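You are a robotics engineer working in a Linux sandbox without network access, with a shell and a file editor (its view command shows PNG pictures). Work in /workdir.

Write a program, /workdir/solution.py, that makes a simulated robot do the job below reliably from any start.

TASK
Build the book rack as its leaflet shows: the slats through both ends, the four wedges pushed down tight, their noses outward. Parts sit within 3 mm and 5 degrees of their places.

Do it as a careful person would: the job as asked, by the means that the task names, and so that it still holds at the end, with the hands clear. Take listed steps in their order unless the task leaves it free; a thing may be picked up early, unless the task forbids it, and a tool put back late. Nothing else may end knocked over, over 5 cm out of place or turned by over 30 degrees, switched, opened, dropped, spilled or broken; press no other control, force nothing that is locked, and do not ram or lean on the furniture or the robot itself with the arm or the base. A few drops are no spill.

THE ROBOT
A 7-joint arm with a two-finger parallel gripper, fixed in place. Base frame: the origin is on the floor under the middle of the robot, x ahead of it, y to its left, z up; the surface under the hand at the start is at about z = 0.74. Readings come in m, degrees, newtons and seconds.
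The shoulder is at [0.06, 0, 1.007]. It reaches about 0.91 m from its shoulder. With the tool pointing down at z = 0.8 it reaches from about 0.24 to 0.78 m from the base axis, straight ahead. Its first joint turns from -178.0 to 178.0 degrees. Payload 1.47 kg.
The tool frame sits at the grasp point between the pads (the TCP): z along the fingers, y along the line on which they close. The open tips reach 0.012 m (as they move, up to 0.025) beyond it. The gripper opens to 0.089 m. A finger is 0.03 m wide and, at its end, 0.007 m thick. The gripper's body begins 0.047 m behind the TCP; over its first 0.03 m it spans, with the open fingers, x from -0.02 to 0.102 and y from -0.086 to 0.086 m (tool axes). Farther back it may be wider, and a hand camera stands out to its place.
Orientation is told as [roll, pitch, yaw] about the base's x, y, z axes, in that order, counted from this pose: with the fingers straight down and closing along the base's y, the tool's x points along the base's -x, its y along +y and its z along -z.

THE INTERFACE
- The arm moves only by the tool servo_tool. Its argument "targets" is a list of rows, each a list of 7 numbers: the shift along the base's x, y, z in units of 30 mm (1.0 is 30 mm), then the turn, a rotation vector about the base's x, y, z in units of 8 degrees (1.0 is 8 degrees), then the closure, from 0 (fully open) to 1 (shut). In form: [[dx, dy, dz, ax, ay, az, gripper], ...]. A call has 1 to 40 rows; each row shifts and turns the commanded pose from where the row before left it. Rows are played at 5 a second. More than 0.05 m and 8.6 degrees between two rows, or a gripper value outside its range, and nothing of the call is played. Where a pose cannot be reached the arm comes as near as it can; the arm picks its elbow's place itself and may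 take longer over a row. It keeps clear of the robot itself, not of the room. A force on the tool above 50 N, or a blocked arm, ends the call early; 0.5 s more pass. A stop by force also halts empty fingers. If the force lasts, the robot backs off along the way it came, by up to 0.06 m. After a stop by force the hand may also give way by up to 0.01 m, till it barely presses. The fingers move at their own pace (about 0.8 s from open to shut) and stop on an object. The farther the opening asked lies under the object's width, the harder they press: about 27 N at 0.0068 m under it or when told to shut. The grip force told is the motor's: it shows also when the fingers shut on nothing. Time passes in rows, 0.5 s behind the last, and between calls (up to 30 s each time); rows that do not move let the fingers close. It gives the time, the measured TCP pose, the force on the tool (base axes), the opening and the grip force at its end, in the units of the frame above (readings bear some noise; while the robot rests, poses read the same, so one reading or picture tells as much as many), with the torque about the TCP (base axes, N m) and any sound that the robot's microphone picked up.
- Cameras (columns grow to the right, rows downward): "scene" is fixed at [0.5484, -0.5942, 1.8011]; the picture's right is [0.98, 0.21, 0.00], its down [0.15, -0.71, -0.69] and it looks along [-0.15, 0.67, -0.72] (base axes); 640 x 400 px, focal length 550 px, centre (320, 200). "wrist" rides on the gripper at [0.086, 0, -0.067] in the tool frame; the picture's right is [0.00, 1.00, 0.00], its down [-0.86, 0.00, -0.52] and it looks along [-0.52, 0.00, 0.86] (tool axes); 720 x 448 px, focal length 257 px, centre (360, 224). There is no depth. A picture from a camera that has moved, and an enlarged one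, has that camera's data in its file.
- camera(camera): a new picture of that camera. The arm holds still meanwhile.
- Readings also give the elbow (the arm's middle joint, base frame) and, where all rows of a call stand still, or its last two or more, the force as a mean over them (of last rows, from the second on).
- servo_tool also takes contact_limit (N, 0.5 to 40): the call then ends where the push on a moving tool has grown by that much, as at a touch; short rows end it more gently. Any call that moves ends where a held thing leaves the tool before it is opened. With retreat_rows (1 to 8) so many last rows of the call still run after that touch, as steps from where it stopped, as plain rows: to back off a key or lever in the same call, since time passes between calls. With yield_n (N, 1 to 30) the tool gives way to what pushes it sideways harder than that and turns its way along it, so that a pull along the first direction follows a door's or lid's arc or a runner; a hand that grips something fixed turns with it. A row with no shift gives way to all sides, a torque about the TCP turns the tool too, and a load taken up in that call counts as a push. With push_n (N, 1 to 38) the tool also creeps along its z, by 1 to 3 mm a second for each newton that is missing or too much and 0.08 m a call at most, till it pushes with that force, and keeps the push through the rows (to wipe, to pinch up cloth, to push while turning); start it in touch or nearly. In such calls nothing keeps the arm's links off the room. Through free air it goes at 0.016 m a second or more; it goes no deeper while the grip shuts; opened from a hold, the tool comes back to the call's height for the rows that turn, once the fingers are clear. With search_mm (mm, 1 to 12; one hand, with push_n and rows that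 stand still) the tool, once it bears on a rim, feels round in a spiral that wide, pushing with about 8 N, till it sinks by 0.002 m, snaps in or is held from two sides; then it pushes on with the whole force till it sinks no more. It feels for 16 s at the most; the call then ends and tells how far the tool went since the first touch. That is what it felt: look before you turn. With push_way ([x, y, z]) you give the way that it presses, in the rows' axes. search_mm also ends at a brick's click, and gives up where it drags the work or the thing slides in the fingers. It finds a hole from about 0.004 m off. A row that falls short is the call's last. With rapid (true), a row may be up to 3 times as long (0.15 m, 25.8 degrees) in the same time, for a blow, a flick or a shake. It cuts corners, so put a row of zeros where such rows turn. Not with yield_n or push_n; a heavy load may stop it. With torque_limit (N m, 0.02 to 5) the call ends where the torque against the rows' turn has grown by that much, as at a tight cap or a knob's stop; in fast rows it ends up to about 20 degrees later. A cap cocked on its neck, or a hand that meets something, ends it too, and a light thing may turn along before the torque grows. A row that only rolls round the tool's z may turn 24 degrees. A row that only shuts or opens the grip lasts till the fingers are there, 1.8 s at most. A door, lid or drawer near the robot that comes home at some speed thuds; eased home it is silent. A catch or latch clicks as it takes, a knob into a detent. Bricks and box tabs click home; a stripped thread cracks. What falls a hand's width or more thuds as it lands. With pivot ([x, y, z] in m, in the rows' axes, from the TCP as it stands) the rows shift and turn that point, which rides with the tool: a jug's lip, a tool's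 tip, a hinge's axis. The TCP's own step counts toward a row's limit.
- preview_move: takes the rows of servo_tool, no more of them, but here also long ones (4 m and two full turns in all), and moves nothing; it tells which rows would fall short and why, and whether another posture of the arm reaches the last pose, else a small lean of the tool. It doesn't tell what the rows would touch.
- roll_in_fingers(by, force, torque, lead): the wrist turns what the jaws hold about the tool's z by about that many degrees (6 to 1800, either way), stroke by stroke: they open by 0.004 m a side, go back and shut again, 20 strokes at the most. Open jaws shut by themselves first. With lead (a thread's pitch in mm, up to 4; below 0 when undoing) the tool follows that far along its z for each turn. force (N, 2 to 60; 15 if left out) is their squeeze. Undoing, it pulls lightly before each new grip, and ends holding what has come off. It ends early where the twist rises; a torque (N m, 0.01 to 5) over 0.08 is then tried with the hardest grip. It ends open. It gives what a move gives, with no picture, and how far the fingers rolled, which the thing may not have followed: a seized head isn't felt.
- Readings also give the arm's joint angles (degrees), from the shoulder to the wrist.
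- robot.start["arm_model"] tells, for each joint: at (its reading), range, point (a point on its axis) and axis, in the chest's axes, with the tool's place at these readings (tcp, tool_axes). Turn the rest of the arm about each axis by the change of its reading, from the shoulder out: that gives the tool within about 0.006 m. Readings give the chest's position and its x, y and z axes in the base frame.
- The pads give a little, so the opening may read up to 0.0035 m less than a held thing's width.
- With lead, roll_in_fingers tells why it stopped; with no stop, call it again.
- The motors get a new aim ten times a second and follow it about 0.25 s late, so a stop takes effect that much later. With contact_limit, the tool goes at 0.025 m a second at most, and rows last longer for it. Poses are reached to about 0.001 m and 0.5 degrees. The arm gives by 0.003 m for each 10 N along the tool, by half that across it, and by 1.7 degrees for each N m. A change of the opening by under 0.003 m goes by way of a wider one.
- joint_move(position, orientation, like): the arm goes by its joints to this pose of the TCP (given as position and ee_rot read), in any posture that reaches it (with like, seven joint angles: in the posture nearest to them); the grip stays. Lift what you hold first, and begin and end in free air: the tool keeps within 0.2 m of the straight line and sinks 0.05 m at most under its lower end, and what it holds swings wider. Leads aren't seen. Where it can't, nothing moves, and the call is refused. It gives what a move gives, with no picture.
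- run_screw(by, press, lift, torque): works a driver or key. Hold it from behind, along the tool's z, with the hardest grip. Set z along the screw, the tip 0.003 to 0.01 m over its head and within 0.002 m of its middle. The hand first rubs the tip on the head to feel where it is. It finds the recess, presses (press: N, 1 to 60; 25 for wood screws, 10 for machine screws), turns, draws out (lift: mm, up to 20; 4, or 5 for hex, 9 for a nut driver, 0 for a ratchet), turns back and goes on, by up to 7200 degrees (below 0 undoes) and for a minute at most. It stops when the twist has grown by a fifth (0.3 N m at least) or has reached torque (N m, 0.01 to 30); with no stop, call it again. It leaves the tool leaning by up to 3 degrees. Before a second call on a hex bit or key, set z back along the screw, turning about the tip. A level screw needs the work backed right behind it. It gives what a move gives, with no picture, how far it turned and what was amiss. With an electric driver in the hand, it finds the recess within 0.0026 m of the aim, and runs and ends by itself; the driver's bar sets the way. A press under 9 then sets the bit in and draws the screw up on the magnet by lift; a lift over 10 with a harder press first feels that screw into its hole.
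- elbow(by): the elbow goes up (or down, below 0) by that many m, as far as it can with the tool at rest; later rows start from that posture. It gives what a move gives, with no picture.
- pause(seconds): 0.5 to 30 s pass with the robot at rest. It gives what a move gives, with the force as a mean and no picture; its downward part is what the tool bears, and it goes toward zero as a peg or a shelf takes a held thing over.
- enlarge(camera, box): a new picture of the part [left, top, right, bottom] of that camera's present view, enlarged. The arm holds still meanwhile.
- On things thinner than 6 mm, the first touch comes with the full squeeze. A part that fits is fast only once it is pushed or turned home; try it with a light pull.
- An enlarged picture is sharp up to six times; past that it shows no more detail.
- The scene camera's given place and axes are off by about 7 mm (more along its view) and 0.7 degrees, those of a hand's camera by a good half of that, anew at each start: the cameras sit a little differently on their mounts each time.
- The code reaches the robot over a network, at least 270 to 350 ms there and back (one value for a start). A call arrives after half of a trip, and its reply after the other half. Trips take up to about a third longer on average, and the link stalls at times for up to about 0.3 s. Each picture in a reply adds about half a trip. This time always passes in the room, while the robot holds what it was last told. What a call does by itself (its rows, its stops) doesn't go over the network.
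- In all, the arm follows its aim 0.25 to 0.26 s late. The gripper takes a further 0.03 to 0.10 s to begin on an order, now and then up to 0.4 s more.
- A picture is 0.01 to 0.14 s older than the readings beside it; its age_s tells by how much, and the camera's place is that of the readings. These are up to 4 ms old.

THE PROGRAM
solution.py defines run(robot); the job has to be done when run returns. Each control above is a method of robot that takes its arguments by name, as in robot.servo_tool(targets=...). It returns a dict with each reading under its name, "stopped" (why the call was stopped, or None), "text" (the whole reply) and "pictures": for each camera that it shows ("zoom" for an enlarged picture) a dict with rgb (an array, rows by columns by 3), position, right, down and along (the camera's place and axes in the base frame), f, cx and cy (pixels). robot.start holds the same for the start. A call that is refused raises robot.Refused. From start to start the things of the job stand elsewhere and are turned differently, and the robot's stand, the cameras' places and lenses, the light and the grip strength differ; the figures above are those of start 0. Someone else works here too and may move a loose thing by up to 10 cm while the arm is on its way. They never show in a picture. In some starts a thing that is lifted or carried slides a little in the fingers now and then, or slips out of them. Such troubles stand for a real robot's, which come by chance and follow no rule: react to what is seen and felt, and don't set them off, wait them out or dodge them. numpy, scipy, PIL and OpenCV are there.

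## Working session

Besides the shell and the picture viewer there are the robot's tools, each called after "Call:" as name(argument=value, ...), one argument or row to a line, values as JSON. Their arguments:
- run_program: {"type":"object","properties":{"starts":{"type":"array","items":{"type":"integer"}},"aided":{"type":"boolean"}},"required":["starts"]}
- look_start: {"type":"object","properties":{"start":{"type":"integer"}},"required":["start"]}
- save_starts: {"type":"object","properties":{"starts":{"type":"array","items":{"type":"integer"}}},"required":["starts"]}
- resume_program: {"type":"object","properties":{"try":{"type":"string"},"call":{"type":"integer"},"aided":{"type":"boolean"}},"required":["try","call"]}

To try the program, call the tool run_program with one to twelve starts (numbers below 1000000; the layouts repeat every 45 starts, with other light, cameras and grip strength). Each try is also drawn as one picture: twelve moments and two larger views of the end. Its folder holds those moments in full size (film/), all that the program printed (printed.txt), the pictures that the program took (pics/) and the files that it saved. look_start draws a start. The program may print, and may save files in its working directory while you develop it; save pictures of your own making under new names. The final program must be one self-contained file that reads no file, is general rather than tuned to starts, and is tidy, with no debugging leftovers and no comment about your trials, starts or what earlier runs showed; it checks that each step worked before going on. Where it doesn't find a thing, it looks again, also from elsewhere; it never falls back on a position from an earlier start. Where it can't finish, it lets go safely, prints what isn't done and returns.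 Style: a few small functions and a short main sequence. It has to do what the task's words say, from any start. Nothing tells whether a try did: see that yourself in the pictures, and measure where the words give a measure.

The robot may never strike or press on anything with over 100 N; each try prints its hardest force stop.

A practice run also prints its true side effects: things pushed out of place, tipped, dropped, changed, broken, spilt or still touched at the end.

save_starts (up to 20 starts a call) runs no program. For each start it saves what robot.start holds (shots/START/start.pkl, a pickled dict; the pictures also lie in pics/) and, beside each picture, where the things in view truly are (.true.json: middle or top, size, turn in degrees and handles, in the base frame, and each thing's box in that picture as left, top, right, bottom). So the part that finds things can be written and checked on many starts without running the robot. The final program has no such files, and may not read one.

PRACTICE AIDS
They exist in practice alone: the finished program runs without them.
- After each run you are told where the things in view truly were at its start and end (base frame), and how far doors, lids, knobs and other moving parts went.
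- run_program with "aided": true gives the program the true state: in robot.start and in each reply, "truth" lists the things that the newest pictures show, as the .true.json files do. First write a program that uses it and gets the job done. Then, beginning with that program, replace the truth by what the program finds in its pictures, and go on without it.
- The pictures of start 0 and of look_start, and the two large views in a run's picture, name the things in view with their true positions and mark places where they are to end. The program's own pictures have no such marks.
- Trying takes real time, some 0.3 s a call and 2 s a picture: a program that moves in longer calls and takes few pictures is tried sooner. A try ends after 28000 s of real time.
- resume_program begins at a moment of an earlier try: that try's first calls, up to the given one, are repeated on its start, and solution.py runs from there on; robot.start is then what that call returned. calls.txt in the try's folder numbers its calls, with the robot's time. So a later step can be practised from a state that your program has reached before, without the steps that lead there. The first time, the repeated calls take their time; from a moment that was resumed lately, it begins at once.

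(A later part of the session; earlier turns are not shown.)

```bash
cd /workdir/runs; python3 /tmp/ins.py 038 | sed 's/off 15. //; s/| z 74.\.. r-*0\.. //; s/pick z7..\.. //; s/(r-*0\.. /(/g'; for s in 4 11 12 13 6; do echo == $s; grep -h "> park\|> stand\|> put\|PRINT\|> pick\|> fit_slat" 038_start$s/log.txt | cut -c1-110; done; for s in 7 13; do sed -n '1,/PRINT/p' 038_start$s/log.txt | grep -v route | cut -c1-170; done
```

```text
start1 -1 w 0.0419 F 2.8 r-0.5 p0.5 pre r-0.4 p-0.3 27.3(p-0.5) 12.5(p-1.0) -0.7(p-0.0) | mv 2 t -1.1
start1 1 w 0.0417 F 5.5 r0.5 p0.3 pre r-0.2 p-0.3 30.3(p0.3) 14.0(p-0.2) -1.2(p-0.2) | mv 3 t 1.5
start3 -1 w 0.0419 F 3.6 r0.4 p0.1 pre r-0.2 p-0.3 30.3(p0.9) 20.0(p0.4) 6.5(p-0.0) 1.8(p-0.5) | mv 7 t -2.3
start3 1 w 0.042 F 4.7 r1.1 p-0.2 pre r0.2 p-0.2 30.0(p0.3) 16.5(p0.4) 1.5(p-0.0) | mv 5 t 1.9
start4 -1 w 0.0421 F 3.5 r0.4 p0.2 pre r0.5 p-0.3 30.5(p0.9) 21.8(p-0.1) 10.5(p-0.4) 4.0(p-0.5) 0.0(p0.6) | mv 15 t -3.0
start4 1 w 0.0421 F 4.3 r-0.1 p-0.1 pre r0.1 p0.2 31.8(p1.4) 31.0(p1.1) 19.0(p-0.1) 0.3(p-0.3) | mv 17 t 2.8
start5 -1 w 0.0419 F 5.1 r0.8 p-0.2 pre r-0.3 p0.1 29.0(p0.1) 15.5(p-0.3) -0.7(p-0.6) | mv 3 t -1.1
start5 1 w 0.0421 F 5.6 r1.0 p-0.2 pre r0.1 p0.4 26.8(p-0.5) 14.3(p0.9) -0.2(p0.7) | mv 4 t 1.6
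start6 -1 w 0.042 F 2.4 r0.2 p0.4 pre r0.1 p-0.1 27.8(p-0.3) 16.0(p-0.6) -1.2(p-0.2) | mv 2 t -1.1
start6 1 w 0.0422 F 4.1 off 15.1 r0.3 p0.3 pre r-0.2 p-0.0 28.3(p0.0) 16.5(p0.5) -1.7(p0.0) | mv 3 t 1.2
start7 -1 w 0.0421 F 2.9 r0.6 p0.0 pre r-0.3 p0.1 26.5(p0.2) 14.3(p0.4) 0.8(p0.5) | mv 4 t -1.2
start7 1 w 0.0423 F 4.6 r0.7 p-0.1 pre r-0.2 p-0.4 28.5(p-0.6) 15.8(p0.5) 1.5(p0.8) | mv 4 t 1.7
start8 -1 w 0.0419 F 3.3 r-0.0 p0.4 pre r-0.4 p-0.3 27.3(p-0.0) 12.8(p-0.1) 0.5(p-0.3) | mv 3 t -1.2
start8 1 w 0.042 F 5.8 r0.2 p0.2 pre r-0.1 p-0.0 29.0(p-0.0) 17.0(p-0.5) -1.0(p-0.4) | mv 3 t 1.4
start10 -1 w 0.0417 F 2.8 r0.4 p0.1 pre r-0.1 p-0.1 27.5(p-0.4) 14.0(p-0.7) 0.0(p0.7) | mv 3 t -1.0
start10 1 w 0.0421 F 4.9 r0.5 p0.1 pre r0.1 p0.2 28.5(p-0.2) 17.3(p-0.7) -0.5(p0.9) | mv 4 t 0.9
start11 -1 w 0.0418 F 3.3 r-0.1 p0.4 pre r-0.3 p-0.5 27.8(p-0.6) 14.3(p-0.5) -1.5(p-0.4) | mv 3 t -1.1
start11 1 w 0.0421 F 5.2 r-0.4 p0.1 pre r0.3 p-0.5 28.3(p-0.9) 15.0(p0.1) 5.3(p0.1) 4.0(p0.5) -1.7(p0.2) | mv 16 t 3.8
start12 -1 w 0.0419 F 5.6 off -0. r0.2 p0.0 pre r-0.0 p0.4 0.0(p0.6) 0.0(p0.7) 0.8(p0.7) | mv 3 t -0.8
start12 1 w 0.0422 F 5.7 r0.9 p0.2 pre r-0.0 p-0.0 28.0(p-0.0) 15.0(p0.0) 1.0(p-0.4) | mv 3 t 1.3
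start13 -1 w 0.0419 F 5.2 r-0.0 p0.3 pre r0.0 p-0.1 27.5(p0.1) 15.3(p-0.3) -0.5(p0.1) | mv 2 t -1.2
start13 1 w 0.042 F 3.4 r-0.4 p0.4 pre r-0.2 p0.3 27.8(p-0.6) 14.8(p0.2) -1.2(p0.3) | mv 2 t 1.3
start15 -1 w 0.042 F 5.6 r0.2 p0.4 pre r0.1 p-0.4 28.0(p-0.4) 13.0(p-0.8) -0.2(p0.0) | mv 3 t -1.1
start15 1 w 0.0419 F 3.6 r-0.1 p0.1 pre r0.0 p-0.5 27.5(p0.0) 13.3(p-0.4) -0.7(p-0.4) | mv 4 t 2.1
== 4
> stand_first_end c36
 > pick an end [330.4 547.5 740.7 0. 0. 4.6] c36
 > put [480. 428. 740. 0. 0. 143.] c43
> fit_slat -1 c65
 > stand_first_end c65
 > pick a slat [144.2 607. 766.1 -0.5 -0.2 51.2] c65
 > pick an end [493.3 419.5 741.3 0. 0. 140. ] c118
> fit_slat 1 c144
 > pick a slat [ 78.7 660.1 765.6 -0.1 -0.2 51.2] c144
 > pick an end [495.9 418.2 741.7 0. 0. 146.1] c196
== 11
> stand_first_end c36
 > pick an end [357.6 374.3 740.7 0. 0. 21.3] c36
 > put [432. 356. 740. 0. 0. 165.] c43
> fit_slat -1 c66
 > stand_first_end c66
 > pick a slat [133.9 587. 767.8 0.1 0.3 51.3] c66
> fit_slat 1 c116
 > pick a slat [ 68.7 639.5 768. -0.6 0.2 51.4] c116
 > pick an end [450.9 351.2 740.4 0. 0. 168. ] c172
== 12
> stand_first_end c36
 > pick an end [331.6 421.6 740.7 0. 0. 170.1] c36
 > put [256. 328. 740. 0. 0. 28.] c44
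> fit_slat -1 c66
 > stand_first_end c66
 > park a slat [ 90.6 388.1 752.2 -0.8 -2.4 133.9] c66
  > pick a slat [ 90.6 388.1 752.2 -0.8 -2.4 133.9] c66
  > put [ 232. 460. 746. 0. 0. -144.] c76
 > pick a slat [ 232.8 460. 745.3 0.1 0.3 -144. ] c84
> fit_slat 1 c130
 > pick a slat [ 104. 626.7 768.1 1.  0.2 -156.1] c130
== 13
PRINT finding the parts: an end is not where it was
> stand_first_end c61
 > pick an end [308.3 241. 740.4 0. 0. 49.4] c61
 > put [332. 332. 740. 0. 0. 18.] c68
> fit_slat -1 c90
 > stand_first_end c90
 > park a slat [370.4 560.5 753.1 -0.8 -2.7 134.1] c90
  > pick a slat [370.4 560.5 753.1 -0.8 -2.7 134.1] c90
  > put [400. 556. 746. 0. 0. -82.] c100
 > pick a slat [401. 556.5 744.8 -0.1 -0.3 -82.3] c107
> fit_slat 1 c152
 > pick a slat [241.9 528.8 756.2 -0.4 0.2 142.8] c152
== 6
> stand_first_end c36
 > pick an end [339.5 422.2 741.5 0. 0. 123.2] c36
 > put [304. 360. 740. 0. 0. 32.] c43
> fit_slat -1 c65
 > stand_first_end c65
 > park a slat [286.2 688.6 754. -0.5 -2.4 127.4] c65
  > pick a slat [286.2 688.6 754. -0.5 -2.4 127.4] c65
  > put [284. 668. 746. 0. 0. 36.] c72
 > pick a slat [284.4 668.4 746.7 0. 0. 36. ] c80
> fit_slat 1 c127
 > pick a slat [ 77.2 749.2 768.7 0.2 0. -134.1] c127
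> look_around 0 c0
   c3 t6 joint 0 {} at [ 99. 523.3 1090.1] [-0.1, 22.2, -135.1] F [0.4, 0.5, -0.7]  w 0.0397  [75.2, -3.8, 16.2, 106.7, -16.8, 62.4, 52.5]
   survey end 0.68 end 0.67 holder 0.60 slat 0.75 slat 0.68 board 0.63 | t22
   ends [505. 131.1 744.8 -4.7 0.5 65.9] [510.9 420.8 736.3 0. 0. 61.9] slats [282.8 449.9 742.7 1.6 0.3 43.6] [204.4 593.8 762.3 0.7 0. 44.2] wedges 4
> straighten_rack c13
> calibrate c13
   fit 1 an end 0.75 off [2. 2. 1.5 0.4 0. 0.2] pose [510.1 423.5 737.8 0.4 0. 62.1]
   fit 2 an end 0.15 off [ 5.5 -0.5 0.2 0.3 0.3 0.6] pose [514. 425.4 736.5 0.3 0.3 62.4]
   fit 3 an end 0.16 off [ 5.9 -0.8 -0.7 0.3 0.1 0.4] pose [514.4 425.7 735.6 0.3 0.1 62.3]
   fit 4 an end 0.12 off [ 5.2 2.2 1.6 0.2 0.5 -0.4] pose [511.5 426.5 737.9 0.2 0.5 61.4]
   fit 5 an end 0.16 off [-0.4 -4.2 -3.5 -0.4 -0.1 -0.7] pose [514.5 418.5 732.8 -0.4 -0.1 61.1]
   fit 6 an end 0.16 off [ 0.5 -5.2 0.2 0.2 0.4 -0.6] pose [515.8 418.9 736.5 0.2 0.4 61.3]
   fit 7 an end 0.16 off [ 1.1 -4.6 2.3 0.8 0.6 -0.3] pose [515.5 419.6 738.6 0.8 0.6 61.6]
   fit 8 an end 0.09 off [ 1.3 -2.9 1.8 0.6 -0.3 0.2] pose [514.1 420.6 738. 0.6 -0.3 62.1]
   fit 9 an end 0.11 off [ 1.1 -9.2 1.4 0.5 -0.2 -0.3] pose [519.6 417.5 737.6 0.5 -0.2 61.5]
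   fit 10 an end 0.11 off [ 1.1 -9.9 0.6 0.4 -0.1 -0.3] pose [520.1 417.1 736.9 0.4 -0.1 61.5]
   fit 11 an end 0.10 off [ 0.3 0.7 -1.3 -0.3 0.6 0.6] pose [510.4 421.4 735. -0.3 0.6 62.5]
   fit 12 an end 0.10 off [ 0.4 0.4 -1.5 -0.4 0.5 0.6] pose [510.8 421.4 734.7 -0.4 0.5 62.5]
   fit 13 an end 0.19 off [ 7.3 25. -12.7 0.2 -1.9 -1.6] pose [492.4 439.1 723.6 0.2 -1.9 60.3]
PRINT finding the parts: an end is not where it was
> look_around 0 c0
   c3 t8 joint 0 {} at [ 98.1 523.2 1089.7] [-0.1, 22.1, -135.1] F [0.4, 0.2, -0.4]  w 0.04  [79.2, -3.7, 12.4, 106.7, -17.1, 62.4, 52.8]
   survey end 0.53 end 0.50 holder 0.51 slat 0.65 slat 0.70 board 0.59 | t24
   ends [552.5 187.3 745.7 -4.5 0.3 33.6] [323.2 283.5 740.8 0. 0. 49.9] slats [241.8 523.6 753.3 -0.3 0.4 142.8] [370.6 555. 750.6 -0.8 -2.4 134. ] wedges 4
> straighten_rack c13
> calibrate c13
   fit 1 an end 0.70 off [4.3 7.7 2. 0.2 0.2 0.2] pose [320. 291.8 742.8 0.2 0.2 50.1]
   fit 2 an end 0.57 off [ 5. 7.6 -1.1 0.3 0.1 -0. ] pose [320.6 292.2 739.7 0.3 0.1 49.9]
   fit 3 an end 0.76 off [ 1.5 0.5 0.8 -0.3 0.1 0.1] pose [323.8 284.9 741.6 -0.3 0.1 50.1]
   fit 4 an end 0.10 off [-2.9 4. -1.8 -0.1 -1.9 -0.6] pose [318.2 283.8 739.1 -0.1 -1.9 49.3]
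   fit 5 an end 0.11 off [ -5.3 -19.5 1.6 -1.1 -1. -1.1] pose [334.7 266.9 742.4 -1.1 -1. 48.9]
   fit 6 an end 0.11 off [-13.8 -19.4 -6.4 -1.7 -0.5 -0.9] pose [329.1 260.4 734.4 -1.7 -0.5 49. ]
   fit 7 an end 0.07 off [-9.7 1. -2.4 -0.5 -1.2 1.3] pose [316.2 276.7 738.4 -0.5 -1.2 51.3]
   fit 8 an end 0.07 off [-10.1 1. -2.8 -0.3 -0.8 1.2] pose [315.9 276.4 738. -0.3 -0.8 51.2]
   fit 9 an end 0.13 off [ -5.2 -20.6 1.3 -1.3 -0.4 -0.6] pose [335.6 266.3 742.1 -1.3 -0.4 49.3]
   fit 10 an end 0.70 off [-0.2 -0.3 0.4 -0. 0. -0. ] pose [324.6 289.6 741.8 -0.1 -0.1 50.1]
   fit 11 an end 0.57 off [ 0.1 0.1 -0.2 0. -0. -0. ] pose [324.5 290. 741.1 0. -0.1 50.1]
   fit 12 an end 0.76 off [ 0. 0. 0.2 0. 0.1 -0. ] pose [324.5 289.9 741.5 0. -0.1 50.1]
   fit 13 an end 0.06 off [ 0.6 -0.6 0.1 0. 0. 0.2] pose [325.3 290. 741.4 -0. -0.1 50.3]
   fit 14 an end 0.06 off [ 0.8 -1. -0.2 -0. -0. 0.1] pose [325.8 289.8 741.1 -0. -0.1 50.1]
   fit 15 an end 0.05 off [ 4.4 -1.2 -0.1 -0. 0. 0. ] pose [328.3 292.5 741.3 -0. -0.1 50.1]
   fit 16 an end 0.05 off [-0.5 0.2 -0.3 0. -0.2 -0.1] pose [324. 289.6 741.1 -0. -0.3 50. ]
   fit 17 an end 0.06 off [-5.7 -2.4 0.9 0.1 -0.1 -0. ] pose [322.7 283.9 742.3 0.1 -0.3 50. ]
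   fit 18 an end 0.10 off [ -9. -16.6 6. 0.1 -0.1 -0. ] pose [331.4 272.4 747.3 0. -0.3 50.1]
PRINT finding the parts: an end is not where it was
```

```bash
cd /workdir; ls; ls dev; cat solution.py; cat dev/stub.py; wc -l dev/p*.py
```

```text
dev
mont.py
pics
runs
shots
solution.py
start0
__pycache__
build.py
core.py
exp.py
hooks.py
lens.pkl
lib0.py
meas.py
p1_shapes.py
p2_vision.py
p3_arm.py
p4_survey.py
p5_plan.py
p6_hand.py
p7_job.py
stub.py
sub.py
tabcal.pkl
tabcal.py
viz.py
import sys; sys.path.insert(0,'/workdir/dev')
import hooks
def run(robot):
    hooks.until('fit_wedge'); hooks.go(robot)
import sys
sys.path.insert(0,'/workdir/dev')
import hooks
def run(robot): hooks.go(robot)
  264 dev/p1_shapes.py
  211 dev/p2_vision.py
  170 dev/p3_arm.py
  134 dev/p4_survey.py
  128 dev/p5_plan.py
  249 dev/p6_hand.py
  430 dev/p7_job.py
 1586 total
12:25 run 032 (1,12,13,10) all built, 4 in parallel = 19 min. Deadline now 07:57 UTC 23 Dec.
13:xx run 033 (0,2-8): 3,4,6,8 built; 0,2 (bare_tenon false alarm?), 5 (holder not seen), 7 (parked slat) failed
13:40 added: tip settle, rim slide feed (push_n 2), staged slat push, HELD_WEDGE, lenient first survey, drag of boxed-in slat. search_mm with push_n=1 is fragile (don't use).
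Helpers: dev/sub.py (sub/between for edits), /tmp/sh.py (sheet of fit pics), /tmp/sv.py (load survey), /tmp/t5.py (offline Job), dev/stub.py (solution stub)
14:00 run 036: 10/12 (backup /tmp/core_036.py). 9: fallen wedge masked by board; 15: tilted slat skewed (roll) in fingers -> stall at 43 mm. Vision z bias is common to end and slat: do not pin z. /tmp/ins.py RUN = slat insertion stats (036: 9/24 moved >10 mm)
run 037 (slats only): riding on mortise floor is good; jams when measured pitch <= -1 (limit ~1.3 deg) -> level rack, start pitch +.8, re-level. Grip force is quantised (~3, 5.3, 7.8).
```

```bash
cd /workdir/dev; cat p7_job.py
```

```text
# ---------------------------------------------------------------- the job

ATTEMPTS = 5
SPAN = 2 * (END_HALF + SHOULDER)    # from one end's middle to the other's
TIGHT = 0.0338                      # how far a tight wedge stands out above its tenon
TENON = SLAT.corners[SLAT.corners[:, 0] > 0.06]
VIEWPOINTS = [(-0.3, 0.44, 22), (-0.15, 0.58, 35), (0.15, 0.58, 35), (0.3, 0.44, 22), (0, 0.44, 22)]
FLAT_SLAT = [shift(z=height) for height in (0.007, 0.017, 0.027)]
PROPPED_SLAT = [shift(z=0.043), pose((0, 0, 0.03), pitch=-9), pose((0, 0, 0.03), pitch=9)]
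FALLEN_WEDGE = [pose((0.027, -side * 0.0085, 0.0059), pitch=90) @ pose(yaw=side * 90) for side in (-1, 1)] + [
    pose((0.027, 0, 0), pitch=-90, yaw=180), pose((0.025, 0, 0.0263), pitch=75)]


def seat(end, side):
    """The pose of a slat that is home in that end, with its x through the mortise."""
    return end @ shift(END_HALF + SHOULDER, side * MORTISE_Y, MORTISE_Z) @ pose(yaw=180)


def turned_in(slat, out, yaw, pitch=0):
    """A slat that is so far from home, turned about the place where it goes through the end."""
    pivot = shift(SHOULDER + out)
    return slat @ pivot @ pose(yaw=yaw, pitch=pitch) @ inv(pivot)


def wedge_in(end, side, top=TIGHT, out=0.0):
    """The pose of a wedge whose top is so far above that tenon and whose back is so far from the end."""
    return seat(end, side) @ shift(SHOULDER + 2 * END_HALF + out, 0, SLAT_HALF + top)


def over_hole(end, side, slat):
    """The pose of a wedge whose tip is just above the middle of what shows of the slat's hole."""
    wall = place(inv(wedge_in(end, side, 0)) @ slat, (HOLE_OUTER, 0, SLAT_HALF))
    if wall[0] < 0.009:
        raise Trouble("the tenon is not far enough through")
    return wedge_in(end, side, 0) @ shift(max((wall[0] - 0.0107) / 2, 0.3 * MM), wall[1], wall[2] + WEDGE_LENGTH + 0.004)


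def bare_tenon(view, slat):
    """How much of a slat's tenon still shows between its shoulder and the end; 0 where that can't be seen."""
    xs = np.arange(0.07, 0.133, 0.25 * MM)
    points = place(slat, [[(x, y * MM, SLAT_HALF) for x in xs] for y in (-12, -10, -8, 8, 10, 12)])
    colour = log_colour(view.sample(cv2.GaussianBlur(np.float32(view.rgb), (0, 0), 1), points).mean(0))
    darkening = (colour[:-6] - colour[6:]) @ (1.5, 0, -0.5) * view.shows(points[0])[6:]
    return xs[3 + darkening.argmax()] - SHOULDER if darkening.max() > 0.5 else 0.0


class Job(Hand):
    """What is known of the parts, and the leaflet's steps. A step may be taken again after a trouble."""

    def __init__(self, robot):
        super().__init__(robot)
        self.site = self.holder = None
        self.ends = []          # the first end comes first once there is a site
        self.slats, self.wedges = [], []    # those that wait
        self.holes = {y: pose((-0.0073, y, 0.035), pitch=-0.7) for y in HOLDER_HOLES}    # how a wedge stands in each
        self.fitted = {}        # by (shape, end, side): the pose in the first end's frame
        self.parts = {}         # the same in the base frame

    @property
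    def rack(self):
        return self.ends[0]

    def note(self, key, frame):
        self.fitted[key], self.parts[key] = inv(self.rack) @ frame, frame

    def count(self, shape):
        return sum(key[0] is shape for key in self.fitted)

    # ---- finding the parts

    def look_around(self, attempt):
        """Survey the table, from other places at each attempt, and find every part."""
        arm, views = self.arm, []
        arm.set_opening(0.04)
        arm.rise(max(1.09 - arm.aim[2, 3], 0), 0.2)
        stray = arc((0, 0), 0.03 * (attempt > 0), [100 * attempt])[0]
        for u, v, pitch in VIEWPOINTS:
            goal = tool_pose(place(pose(yaw=-45), (u + stray[0], v + stray[1], 1.09)), -135, pitch)
            if not views:
                arm.swing(goal)
            arm.move(goal, 0.23, rest=2)
            views.append(arm.wide_view())
        arm.lens.tint = table_tint(views[-1].rgb)
        self.survey = Survey(views)
        self.find_ends()
        try:
            self.find_wedges()
            self.find_slats(FLAT_SLAT + PROPPED_SLAT * (attempt > 0))
        except Trouble:
            if arm.lens.calibrated:
                raise

    def find_ends(self):
        ends = [self.survey.find(END, [shift(z=0.004)], [4, 4, 4, 3, 3, 4], self.ends) for _ in range(2)]
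        if self.ends:
            ends = min((ends, ends[::-1]), key=lambda pair: np.sqrt(norm(np.subtract(pair, self.ends)[:, :3, 3], axis=1)).sum())
        if self.site is not None:
            ends[0][:], ends[1][:] = (facing_like(end, way) for end, way in zip(ends, both_ways(self.site)))
        for end in ends:
            if end[2, 2] > np.cos(np.radians(1.5)):
                end[:] = levelled(end)
        self.ends = ends
        self.parts = {key: self.survey.add(key[0], self.rack @ local) for key, local in self.fitted.items()}

    def find_wedges(self):
        survey = self.survey
        holder = survey.find(HOLDER, [shift(z=0.0397)], [3, 6, 1, 0.3, 0.3, 3])
        holder[:] = min(both_ways(holder), key=lambda frame: survey.bare[cells(place(frame, WEDGE_BOARD.cloud))].mean())
        survey.add(WEDGE_BOARD, holder.copy())
        self.holder, wedges = holder, [levelled(holder) @ local for local in self.holes.values()]
        self.wedges = [survey.add(WEDGE, wedge) for wedge in wedges if survey.likeness(WEDGE_HEAD, wedge) > 0.4]

    def find_slats(self, rests):
        self.slats = [self.survey.find(SLAT, rests, [6, 4, 4, 1, 3, 3]) for _ in range(2 - self.count(SLAT))]
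        with contextlib.suppress(Trouble):
            self.survey.add(RAILS, self.survey.find(SLAT_BOARD, [shift()], [5, 5, 1, 0.3, 0.3, 3]))

    def find_fallen_wedge(self):
        rests = [shift(z=TABLE + ground) @ rest for ground in (0, 0.009) for rest in FALLEN_WEDGE]
        for guess in self.survey.guesses(WEDGE, rests, 360):
            centre, views = place(guess, WEDGE.middle), []
            for turn in (-50, 50):
                self.inspect(centre, 0.23, turn, 75, 15)
                views.append(self.arm.close_view(centre + block(0.045, 0.045, -0.01, 0.01)))
            bed = pose((*centre[:2], TABLE + relief(self.survey.things)[cells(centre)]), yaw=yaw_of(guess @ pose(pitch=-90)))
            fit = best_fit((Fit(WEDGE, way @ rest, views, [3, 3, 3, 7, 7, 7], way, self.survey.things)
                            for way in both_ways(bed) for rest in FALLEN_WEDGE), least=0.4, enough=1)
            if fit:
                return self.survey.add(WEDGE, fit.pose)
        raise Trouble("a wedge is not to be seen")

    def calibrate(self):
        """Learn how the wrist camera sits by looking at an end from five sides."""
        end, views = min(self.ends, key=lambda end: norm(end[:2, 3] - 0.35)), []
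        for turn, down, pitch, distance in ((-110, 55, -10, 0.33), (-110, 80, 20, 0.23), (0, 60, 0, 0.3),
                                            (110, 85, 25, 0.23), (110, 50, -15, 0.33)):
            self.inspect(place(end, (0, 0, 0.06)), distance, turn, down, pitch)
            views.append(self.arm.close_view(place(end, END.corners * 1.15)))
        blockers = self.others(end)
        for spreads, turn, needed in (((5, 8, 11), 2, 3), ((1, 3, 6), 0.5, 4), ((0.5,), 0.3, 4)):
            fits = [best_fit((Fit(END, end, [view], [spread] * 3 + [turn] * 3, blockers=blockers) for spread in spreads),
                             least=0.4, enough=0.5) for view in views]
            fits = [fit for fit in fits if fit]
            if len(fits) < needed:
                self.arm.lens.error = np.eye(4)
                raise Trouble("an end is not where it was")
            end = calibrate(self.arm.lens, fits)
        self.arm.lens.calibrated = True

    # ---- the first end

    def park(self, shape, frame, site=None):
        """Put an end or a slat down on a level place off the site, and correct its pose in place."""
        grip = END_GRIP if shape is END else SLAT_GRIP
        goal = choose_parking(self.survey, shape, frame, shift(z=-shape.corners[:, 2].min()), grip.tool(), site)
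        self.pick(shape, frame, grip, both_ways(goal))
        self.put(goal)

    def clear_site(self, site, slats):
        """Put aside the second end and those slats where they are in the way."""
        for shape, frame in [(END, self.ends[1])] + [(SLAT, slat) for slat in slats]:
            if in_the_way(shape, frame, site):
                self.park(shape, frame, site)

    def drift(self):
        """How far the rack, once built on the first end as it stands, would be from its site."""
        return norm(place(self.rack - self.site, FLOOR), axis=1).max()

    def stand_first_end(self):
        if self.site is not None and self.drift() < 0.012:
            return
        for slat in self.slats:
            with contextlib.suppress(NoRoom):
                self.free(slat)
        self.site = choose_site(self.survey, self.ends, self.slats)
        self.ends.sort(key=lambda end: gap_to(END, end)[cells(place(self.site, ROOM))].min())
        self.clear_site(self.site, self.slats)
        self.pick(END, self.rack, END_GRIP, both_ways(self.site))
        self.put(self.site)
        self.arm.rise(0.02, rest=2)
        self.sight(END, self.rack, [2, 2, 1, 1, 1, 2])

    def straighten_rack(self):
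        """Move the unfinished rack back to its site where it has been pushed far from it; tells whether it did."""
        loose = [(END, self.ends[1])] + [(SLAT, slat) for slat in self.slats]
        if not self.fitted or self.drift() < 0.025 or any(in_the_way(*part, rack) for part in loose
                                                          for rack in (self.rack, self.site)):
            return False
        self.pick(END, self.rack, END_GRIP)
        self.engaged = True
        self.arm.rise(0.005, 0.03)
        self.lower(facing_like(self.site, self.rack))
        self.release(END_GRIP.hover)
        return True

    # ---- the slats

    def started_slat(self, side):
        """The slat, if any, whose tip is in that mortise already."""
        home = seat(self.rack, side)
        for slat in self.slats:
            slat[:] = facing_like(slat, home)
            tip = place(inv(home) @ slat, (SLAT_TIP, 0, 0))
            if SHOULDER < tip[0] < SLAT_TIP + 0.01 and norm(tip[1:]) < 0.015:
                return slat
        return None

    def fit_slat(self, side):
        slat = self.started_slat(side)
        if slat is None:
            if not self.fitted:
                self.stand_first_end()
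            out = self.bring_slat(side)
        else:
            out = -(inv(seat(self.rack, side)) @ slat)[0, 3]
            self.pick(SLAT, slat, STARTED_SLAT_GRIP)
        start = turned_in(seat(self.rack, side) @ shift(-out), out, 0.6 * side, 0.8)
        self.arm.go(shift(z=-0.3 * MM) @ start @ inv(self.held), (2, 0.4, 0.4), place(self.held, (SLAT_TIP - 0.01, 0, 0)))
        self.push_slat(side, out)
        slat = self.release(0.1)
        self.rack[:2] = levelled(slat @ inv(seat(np.eye(4), side)))[:2]
        self.travel(tool_pose(place(self.rack, (0.03, 0, 0.2)), yaw_of(self.rack) + 180, 10))
        self.sight(END, self.rack, [3, 3, 0.2, 0.1, 0.1, 2])
        self.sight(SLAT, slat, [2, 1, 2, 0.5, 2, 1])
        miss = place(inv(seat(self.rack, side)) @ slat, (SHOULDER, 0, 0)) - (SHOULDER, 0, 0)
        if (np.abs(miss) > (0.0025, 0.005, 0.005)).any():
            raise Trouble("the slat is not home")
        self.note((SLAT, 0, side), slat)

    def bring_slat(self, side):
        """Fetch a slat and hold it before a mortise; returns how far it has to go."""
        goals = [seat(self.rack, side) @ shift(-0.08)]
        slat, *rest = sorted(self.slats, key=lambda slat: gap_to(SLAT, slat)[cells(place(self.rack, PATH))].min()
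                             + (self.choose_grip(slat, SLAT_GRIP, goals)[0] > 100))
        self.clear_site(self.rack, [])
        with contextlib.suppress(NoRoom):
            self.clear_site(self.rack, rest)
            if not lies_flat(slat):
                self.park(SLAT, slat)
        self.pick(SLAT, slat, SLAT_GRIP, goals)
        self.carry(seat(self.rack, side) @ shift(-0.085, -0.03 * side, 0.06) @ pose(pitch=-8))
        self.sight(END, self.rack, [3, 3, 0.2, 0.1, 0.1, 2])
        before = seat(self.rack, side) @ shift(-0.075)
        self.arm.move(shift(z=0.035) @ before @ inv(self.held), 0.1)
        self.arm.move(before @ inv(self.held), 0.1, rest=2)
        self.sight_load()
        return 0.06

    def push_slat(self, side, out):
        """Push the lightly held slat home by stages, sinking a little so that it bears on the end and does not lift it.

        A slat that jams turns the end, and comes free by turning along.
        """
        arm, self.engaged = self.arm, True
        for _ in range(6):
            step = out + 0.003 if out < 0.02 else max(out - 0.028, 0.013)
            arm.move(arm.aim @ self.held @ shift(step, 0, -0.015 * step) @ inv(self.held), 0.03, rest=1)
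            self.sight_load()
            expected = out - step
            out = max(bare_tenon(arm.close_view(place(self.carried, TENON)), self.carried), expected)
            if out < 0.003:
                return
            if out > 0.04:
                arm.move(arm.aim @ self.held @ shift(-0.03) @ inv(self.held), 0.03)
                self.engaged = False
                raise Trouble("the slat does not go into its mortise")
            jammed, droop = out > expected + 0.006, np.degrees(self.carried[2, 0])
            if jammed or droop > 0.5:
                arm.move(turned_in(arm.aim @ self.held, out, 1.8 * side * jammed, droop + 0.4) @ inv(self.held), 0.03)

    # ---- the wedges

    def fit_wedge(self, which, side):
        wedge = self.seen_wedge(which, side)
        if wedge is None:
            if len(self.wedges) + self.count(WEDGE) < 4:
                self.retrieve_wedge()
            wedge = self.insert_wedge(which, side)
        self.note((WEDGE, which, side), wedge)
        self.press(wedge, wedge_in(self.ends[which], side))

    def seen_wedge(self, which, side):
        """Look at a tenon from above; returns the pose of its wedge, or None where it has none."""
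        end, key = self.ends[which], (WEDGE, which, side)
        if self.fitted.pop(key, None) is not None:
            self.survey.remove(self.parts.pop(key))
        self.arm.set_opening(0.04)
        self.travel(wedge_in(end, side, 0.095) @ WEDGE_GRIP.tool())
        self.sight(END, end, [2, 2, 0.2, 0.1, 0.3, 1])
        view = self.arm.close_view(place(wedge_in(end, side, TIGHT + 0.01), WEDGE.corners))
        fit = best_fit((Fit(WEDGE_HEAD, wedge_in(end, side, top), [view], [1, 1, 3, 1, 2, 1])
                        for top in (TIGHT, TIGHT + 0.01, TIGHT + 0.02)), least=0.42, enough=0.5)
        return self.survey.add(WEDGE, fit.pose) if fit else None

    def retrieve_wedge(self):
        """Pick a fallen wedge up with the hand leaning, and stand it in the holder."""
        wedge = self.find_fallen_wedge()
        grip = fallen_grip(wedge, 45)
        if self.choose_grip(wedge, grip, [])[0] > 100:
            rest = shift(z=MM) @ inv(grip.base)
            goal = choose_parking(self.survey, WEDGE, wedge, rest, grip.tool(pitch=45), self.rack)
            upright = min((fallen_grip(wedge, 0, yaw) for yaw in (0, 180)), key=lambda way: self.choose_grip(wedge, way, [goal]))
            self.pick(WEDGE, wedge, upright, [goal])
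            self.put(goal)
        self.inspect(self.holder[:3, 3], 0.25, 0, 70, 10)
        self.sight(HOLDER, self.holder, [1, 2, 0.5, 0.2, 0.2, 1])
        cost, stands = self.tightness(0.04, []), []
        for y, yaw in itertools.product(HOLDER_HOLES, (0, 90, 180, 270)):
            stand = levelled(self.holder) @ pose((0, y, 0.035), yaw=yaw) @ shift(-0.0058)
            if all(norm((stand - other)[:3, 3]) > 0.03 for other in self.wedges):
                stands.append((cost(stand @ shift(z=0.011) @ grip.tool(pitch=45)), y, yaw, stand))
        _, y, yaw, stand = min(stands)
        self.pick(WEDGE, wedge, grip)
        stand = self.stow(stand)
        self.holes[y] = pose((0, y, 0.043 if yaw % 180 else 0.035), yaw=yaw) @ shift(-0.0068)
        stand[:] = levelled(self.holder) @ self.holes[y]
        self.wedges.append(stand)

    def insert_wedge(self, which, side):
        arm, end, slat = self.arm, self.ends[which], self.parts[SLAT, 0, -side if which else side]
        goals = [wedge_in(end, side)]
        wedge = min(self.wedges, key=lambda wedge: self.choose_grip(wedge, WEDGE_GRIP, goals)[0] + radius(wedge[:3, 3]))
        self.pick(WEDGE, wedge, WEDGE_GRIP, goals)
        self.carry(wedge_in(end, side, WEDGE_LENGTH + 0.04, 0.03))
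        self.sight(END, end, [2, 2, 0.2, 0.1, 0.3, 1])
        slat[:] = seat(end, side)
        self.sight(SLAT, slat, [1.5, 0.5, 0.3, 0.3, 1, 0.5], arm.close_view(place(slat, TENON)), slat @ shift(0.1))
        arm.move(over_hole(end, side, slat) @ inv(self.held), 0.06, rest=2)
        gripped = self.held
        for outwards in np.array([0, 0, 1]) * MM:
            self.held = gripped
            view = arm.close_view(place(self.carried, np.r_[WEDGE.corners, WEDGE.corners - (0, 0, 0.015)]))
            self.sight_load(view)
            with contextlib.suppress(Trouble):
                self.sight(SLAT, slat, [1, 1, 0.3, 0.3, 1, 0.5], view, slat @ shift(0.1))
            if self.feed(over_hole(end, side, slat) @ shift(outwards)):
                self.engaged = True
                way = (inv(end) @ (wedge_in(end, side, WEDGE_LENGTH - 0.024, 0.4 * MM) - self.carried))[:3, 3]
                arm.move(pose(end[:3, :3] @ (way * (1, 0, 1))) @ arm.aim, 0.02, contact_limit=4)
                self.wedges = [other for other in self.wedges if other is not wedge]
                return self.release(0.04)
        raise Trouble("the wedge does not go into its hole")

    def press(self, wedge, home):
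        """Push a wedge down with the shut fingertips until it is home and bears."""
        arm, tool = self.arm, home @ tool_pose((NOSE_GRIP, (inv(home) @ wedge)[1, 3], 0.0241), 180)
        arm.set_opening(0)
        arm.move(shift(z=max((wedge - home)[2, 3], 0) + 0.003) @ tool, 0.06)
        for force in (1, 1, 1.3, 1.6, 2, 2.5, 3, 5, 8):
            arm.play([arm.aim] * 14, push_n=force)
            proud = (arm.tool - tool)[2, 3]
            if proud < -0.004 or (proud < 0.001 and arm.reading["mean force"][2] > 0.5):
                break
        arm.rise(0.05)
        if abs(proud) > 0.003:
            raise Trouble("the wedge does not sit as it should")

    def tighten(self):
        for which, side in itertools.product((0, 1), (-1, 1)):
            self.fit_wedge(which, side)

    # ---- the second end

    def fit_second_end(self):
        arm, home = self.arm, self.rack @ shift(SPAN) @ pose(yaw=180)
        started = (np.abs(untwist(inv(home @ shift(-0.025)) @ self.ends[1])) < [0.03, 0.008, 0.008, 5, 5, 8]).all()
        stations = [home @ pose((-0.11, 0, 0.016), pitch=lean) for lean in (0, -6, 6)]
        self.pick(END, self.ends[1], END_GRIP, [] if started else [way for pair in map(both_ways, stations) for way in pair])
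        self.turn_for(home)
        if not started:
            home = self.bring_second_end(home, min(stations, key=lambda station: strain(station @ inv(self.held))))
        self.leave(0.022)
        self.sight(END, self.ends[1], [1.5, 2, 0.3, 0.3, 0.3, 1], arm.wide_view())
        off = (inv(home) @ self.ends[1])[:3, 3]
        if abs(off[1]) > 0.003 and not started:
            raise Trouble("the second end is not in line with the slats")
        arm.rise(MM)
        arm.move(pose((0.006 - off[0]) * home[:3, 0]) @ arm.aim, 0.03)
        self.ends[1][:] = home @ shift(0.003)
        arm.set_opening(0.04)
        arm.rise(0.08)
        self.inspect(place(self.rack, (SPAN / 2, 0, 0.06)), 0.3, wrap(2 * (yaw_of(self.rack) + 90 - bearing(home[:3, 3]))) / 2, 75, 15)
        view = arm.wide_view()
        for end in self.ends:
            self.sight(END, end, [3, 2, 0.3, 0.3, 1, 2], view)
        if norm(place(inv(self.rack), self.ends[1][:3, 3]) - (SPAN, 0, 0)) > 0.004:
            raise Trouble("the second end is not home")

    def bring_second_end(self, home, station):
        """Stand the held end before the tenons; returns its home, corrected by where they point."""
        self.carry(station)
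        view, slats = self.arm.wide_view(), [self.parts[SLAT, 0, side] for side in (-1, 1)]
        for slat in slats:
            slat[:] = facing_like(slat, home)
            self.sight(SLAT, slat, [2, 2, 1, 0.3, 1, 1], view)
        home = home @ shift(*np.mean([place(inv(home) @ slat, (-SHOULDER - END_HALF, 0, 0))[:2] for slat in slats], axis=0))
        self.engaged = True
        self.arm.move(station @ inv(self.held), 0.1)
        self.arm.move(home @ shift(-0.061, 0, 0.014) @ inv(self.held), 0.06)
        self.lower(home @ shift(-0.061))
        return home


def run(robot):
    job = Job(robot)
    steps = [("finding the parts", job.calibrate), ("the first end", job.stand_first_end),
             ("the first slat", job.fit_slat, -1), ("the second slat", job.fit_slat, 1),
             ("the first wedge", job.fit_wedge, 0, -1), ("the second wedge", job.fit_wedge, 0, 1),
             ("the second end", job.fit_second_end),
             ("the third wedge", job.fit_wedge, 1, -1), ("the fourth wedge", job.fit_wedge, 1, 1),
             ("tightening the wedges", job.tighten)]
    for done, (name, step, *details) in enumerate(steps):
        for attempt in range(ATTEMPTS):
            try:
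                job.look_around(attempt)
                with contextlib.suppress(NoRoom):
                    if job.straighten_rack():
                        job.look_around(attempt)
                step(*details)
                break
            except Trouble as trouble:
                print(f"{name}: {trouble}")
                job.let_go(trouble)
        else:
            print("Not done:", ", ".join(step[0] for step in steps[done:]))
            return
    job.arm.rise(0.1)
    print("The rack is built.")
```

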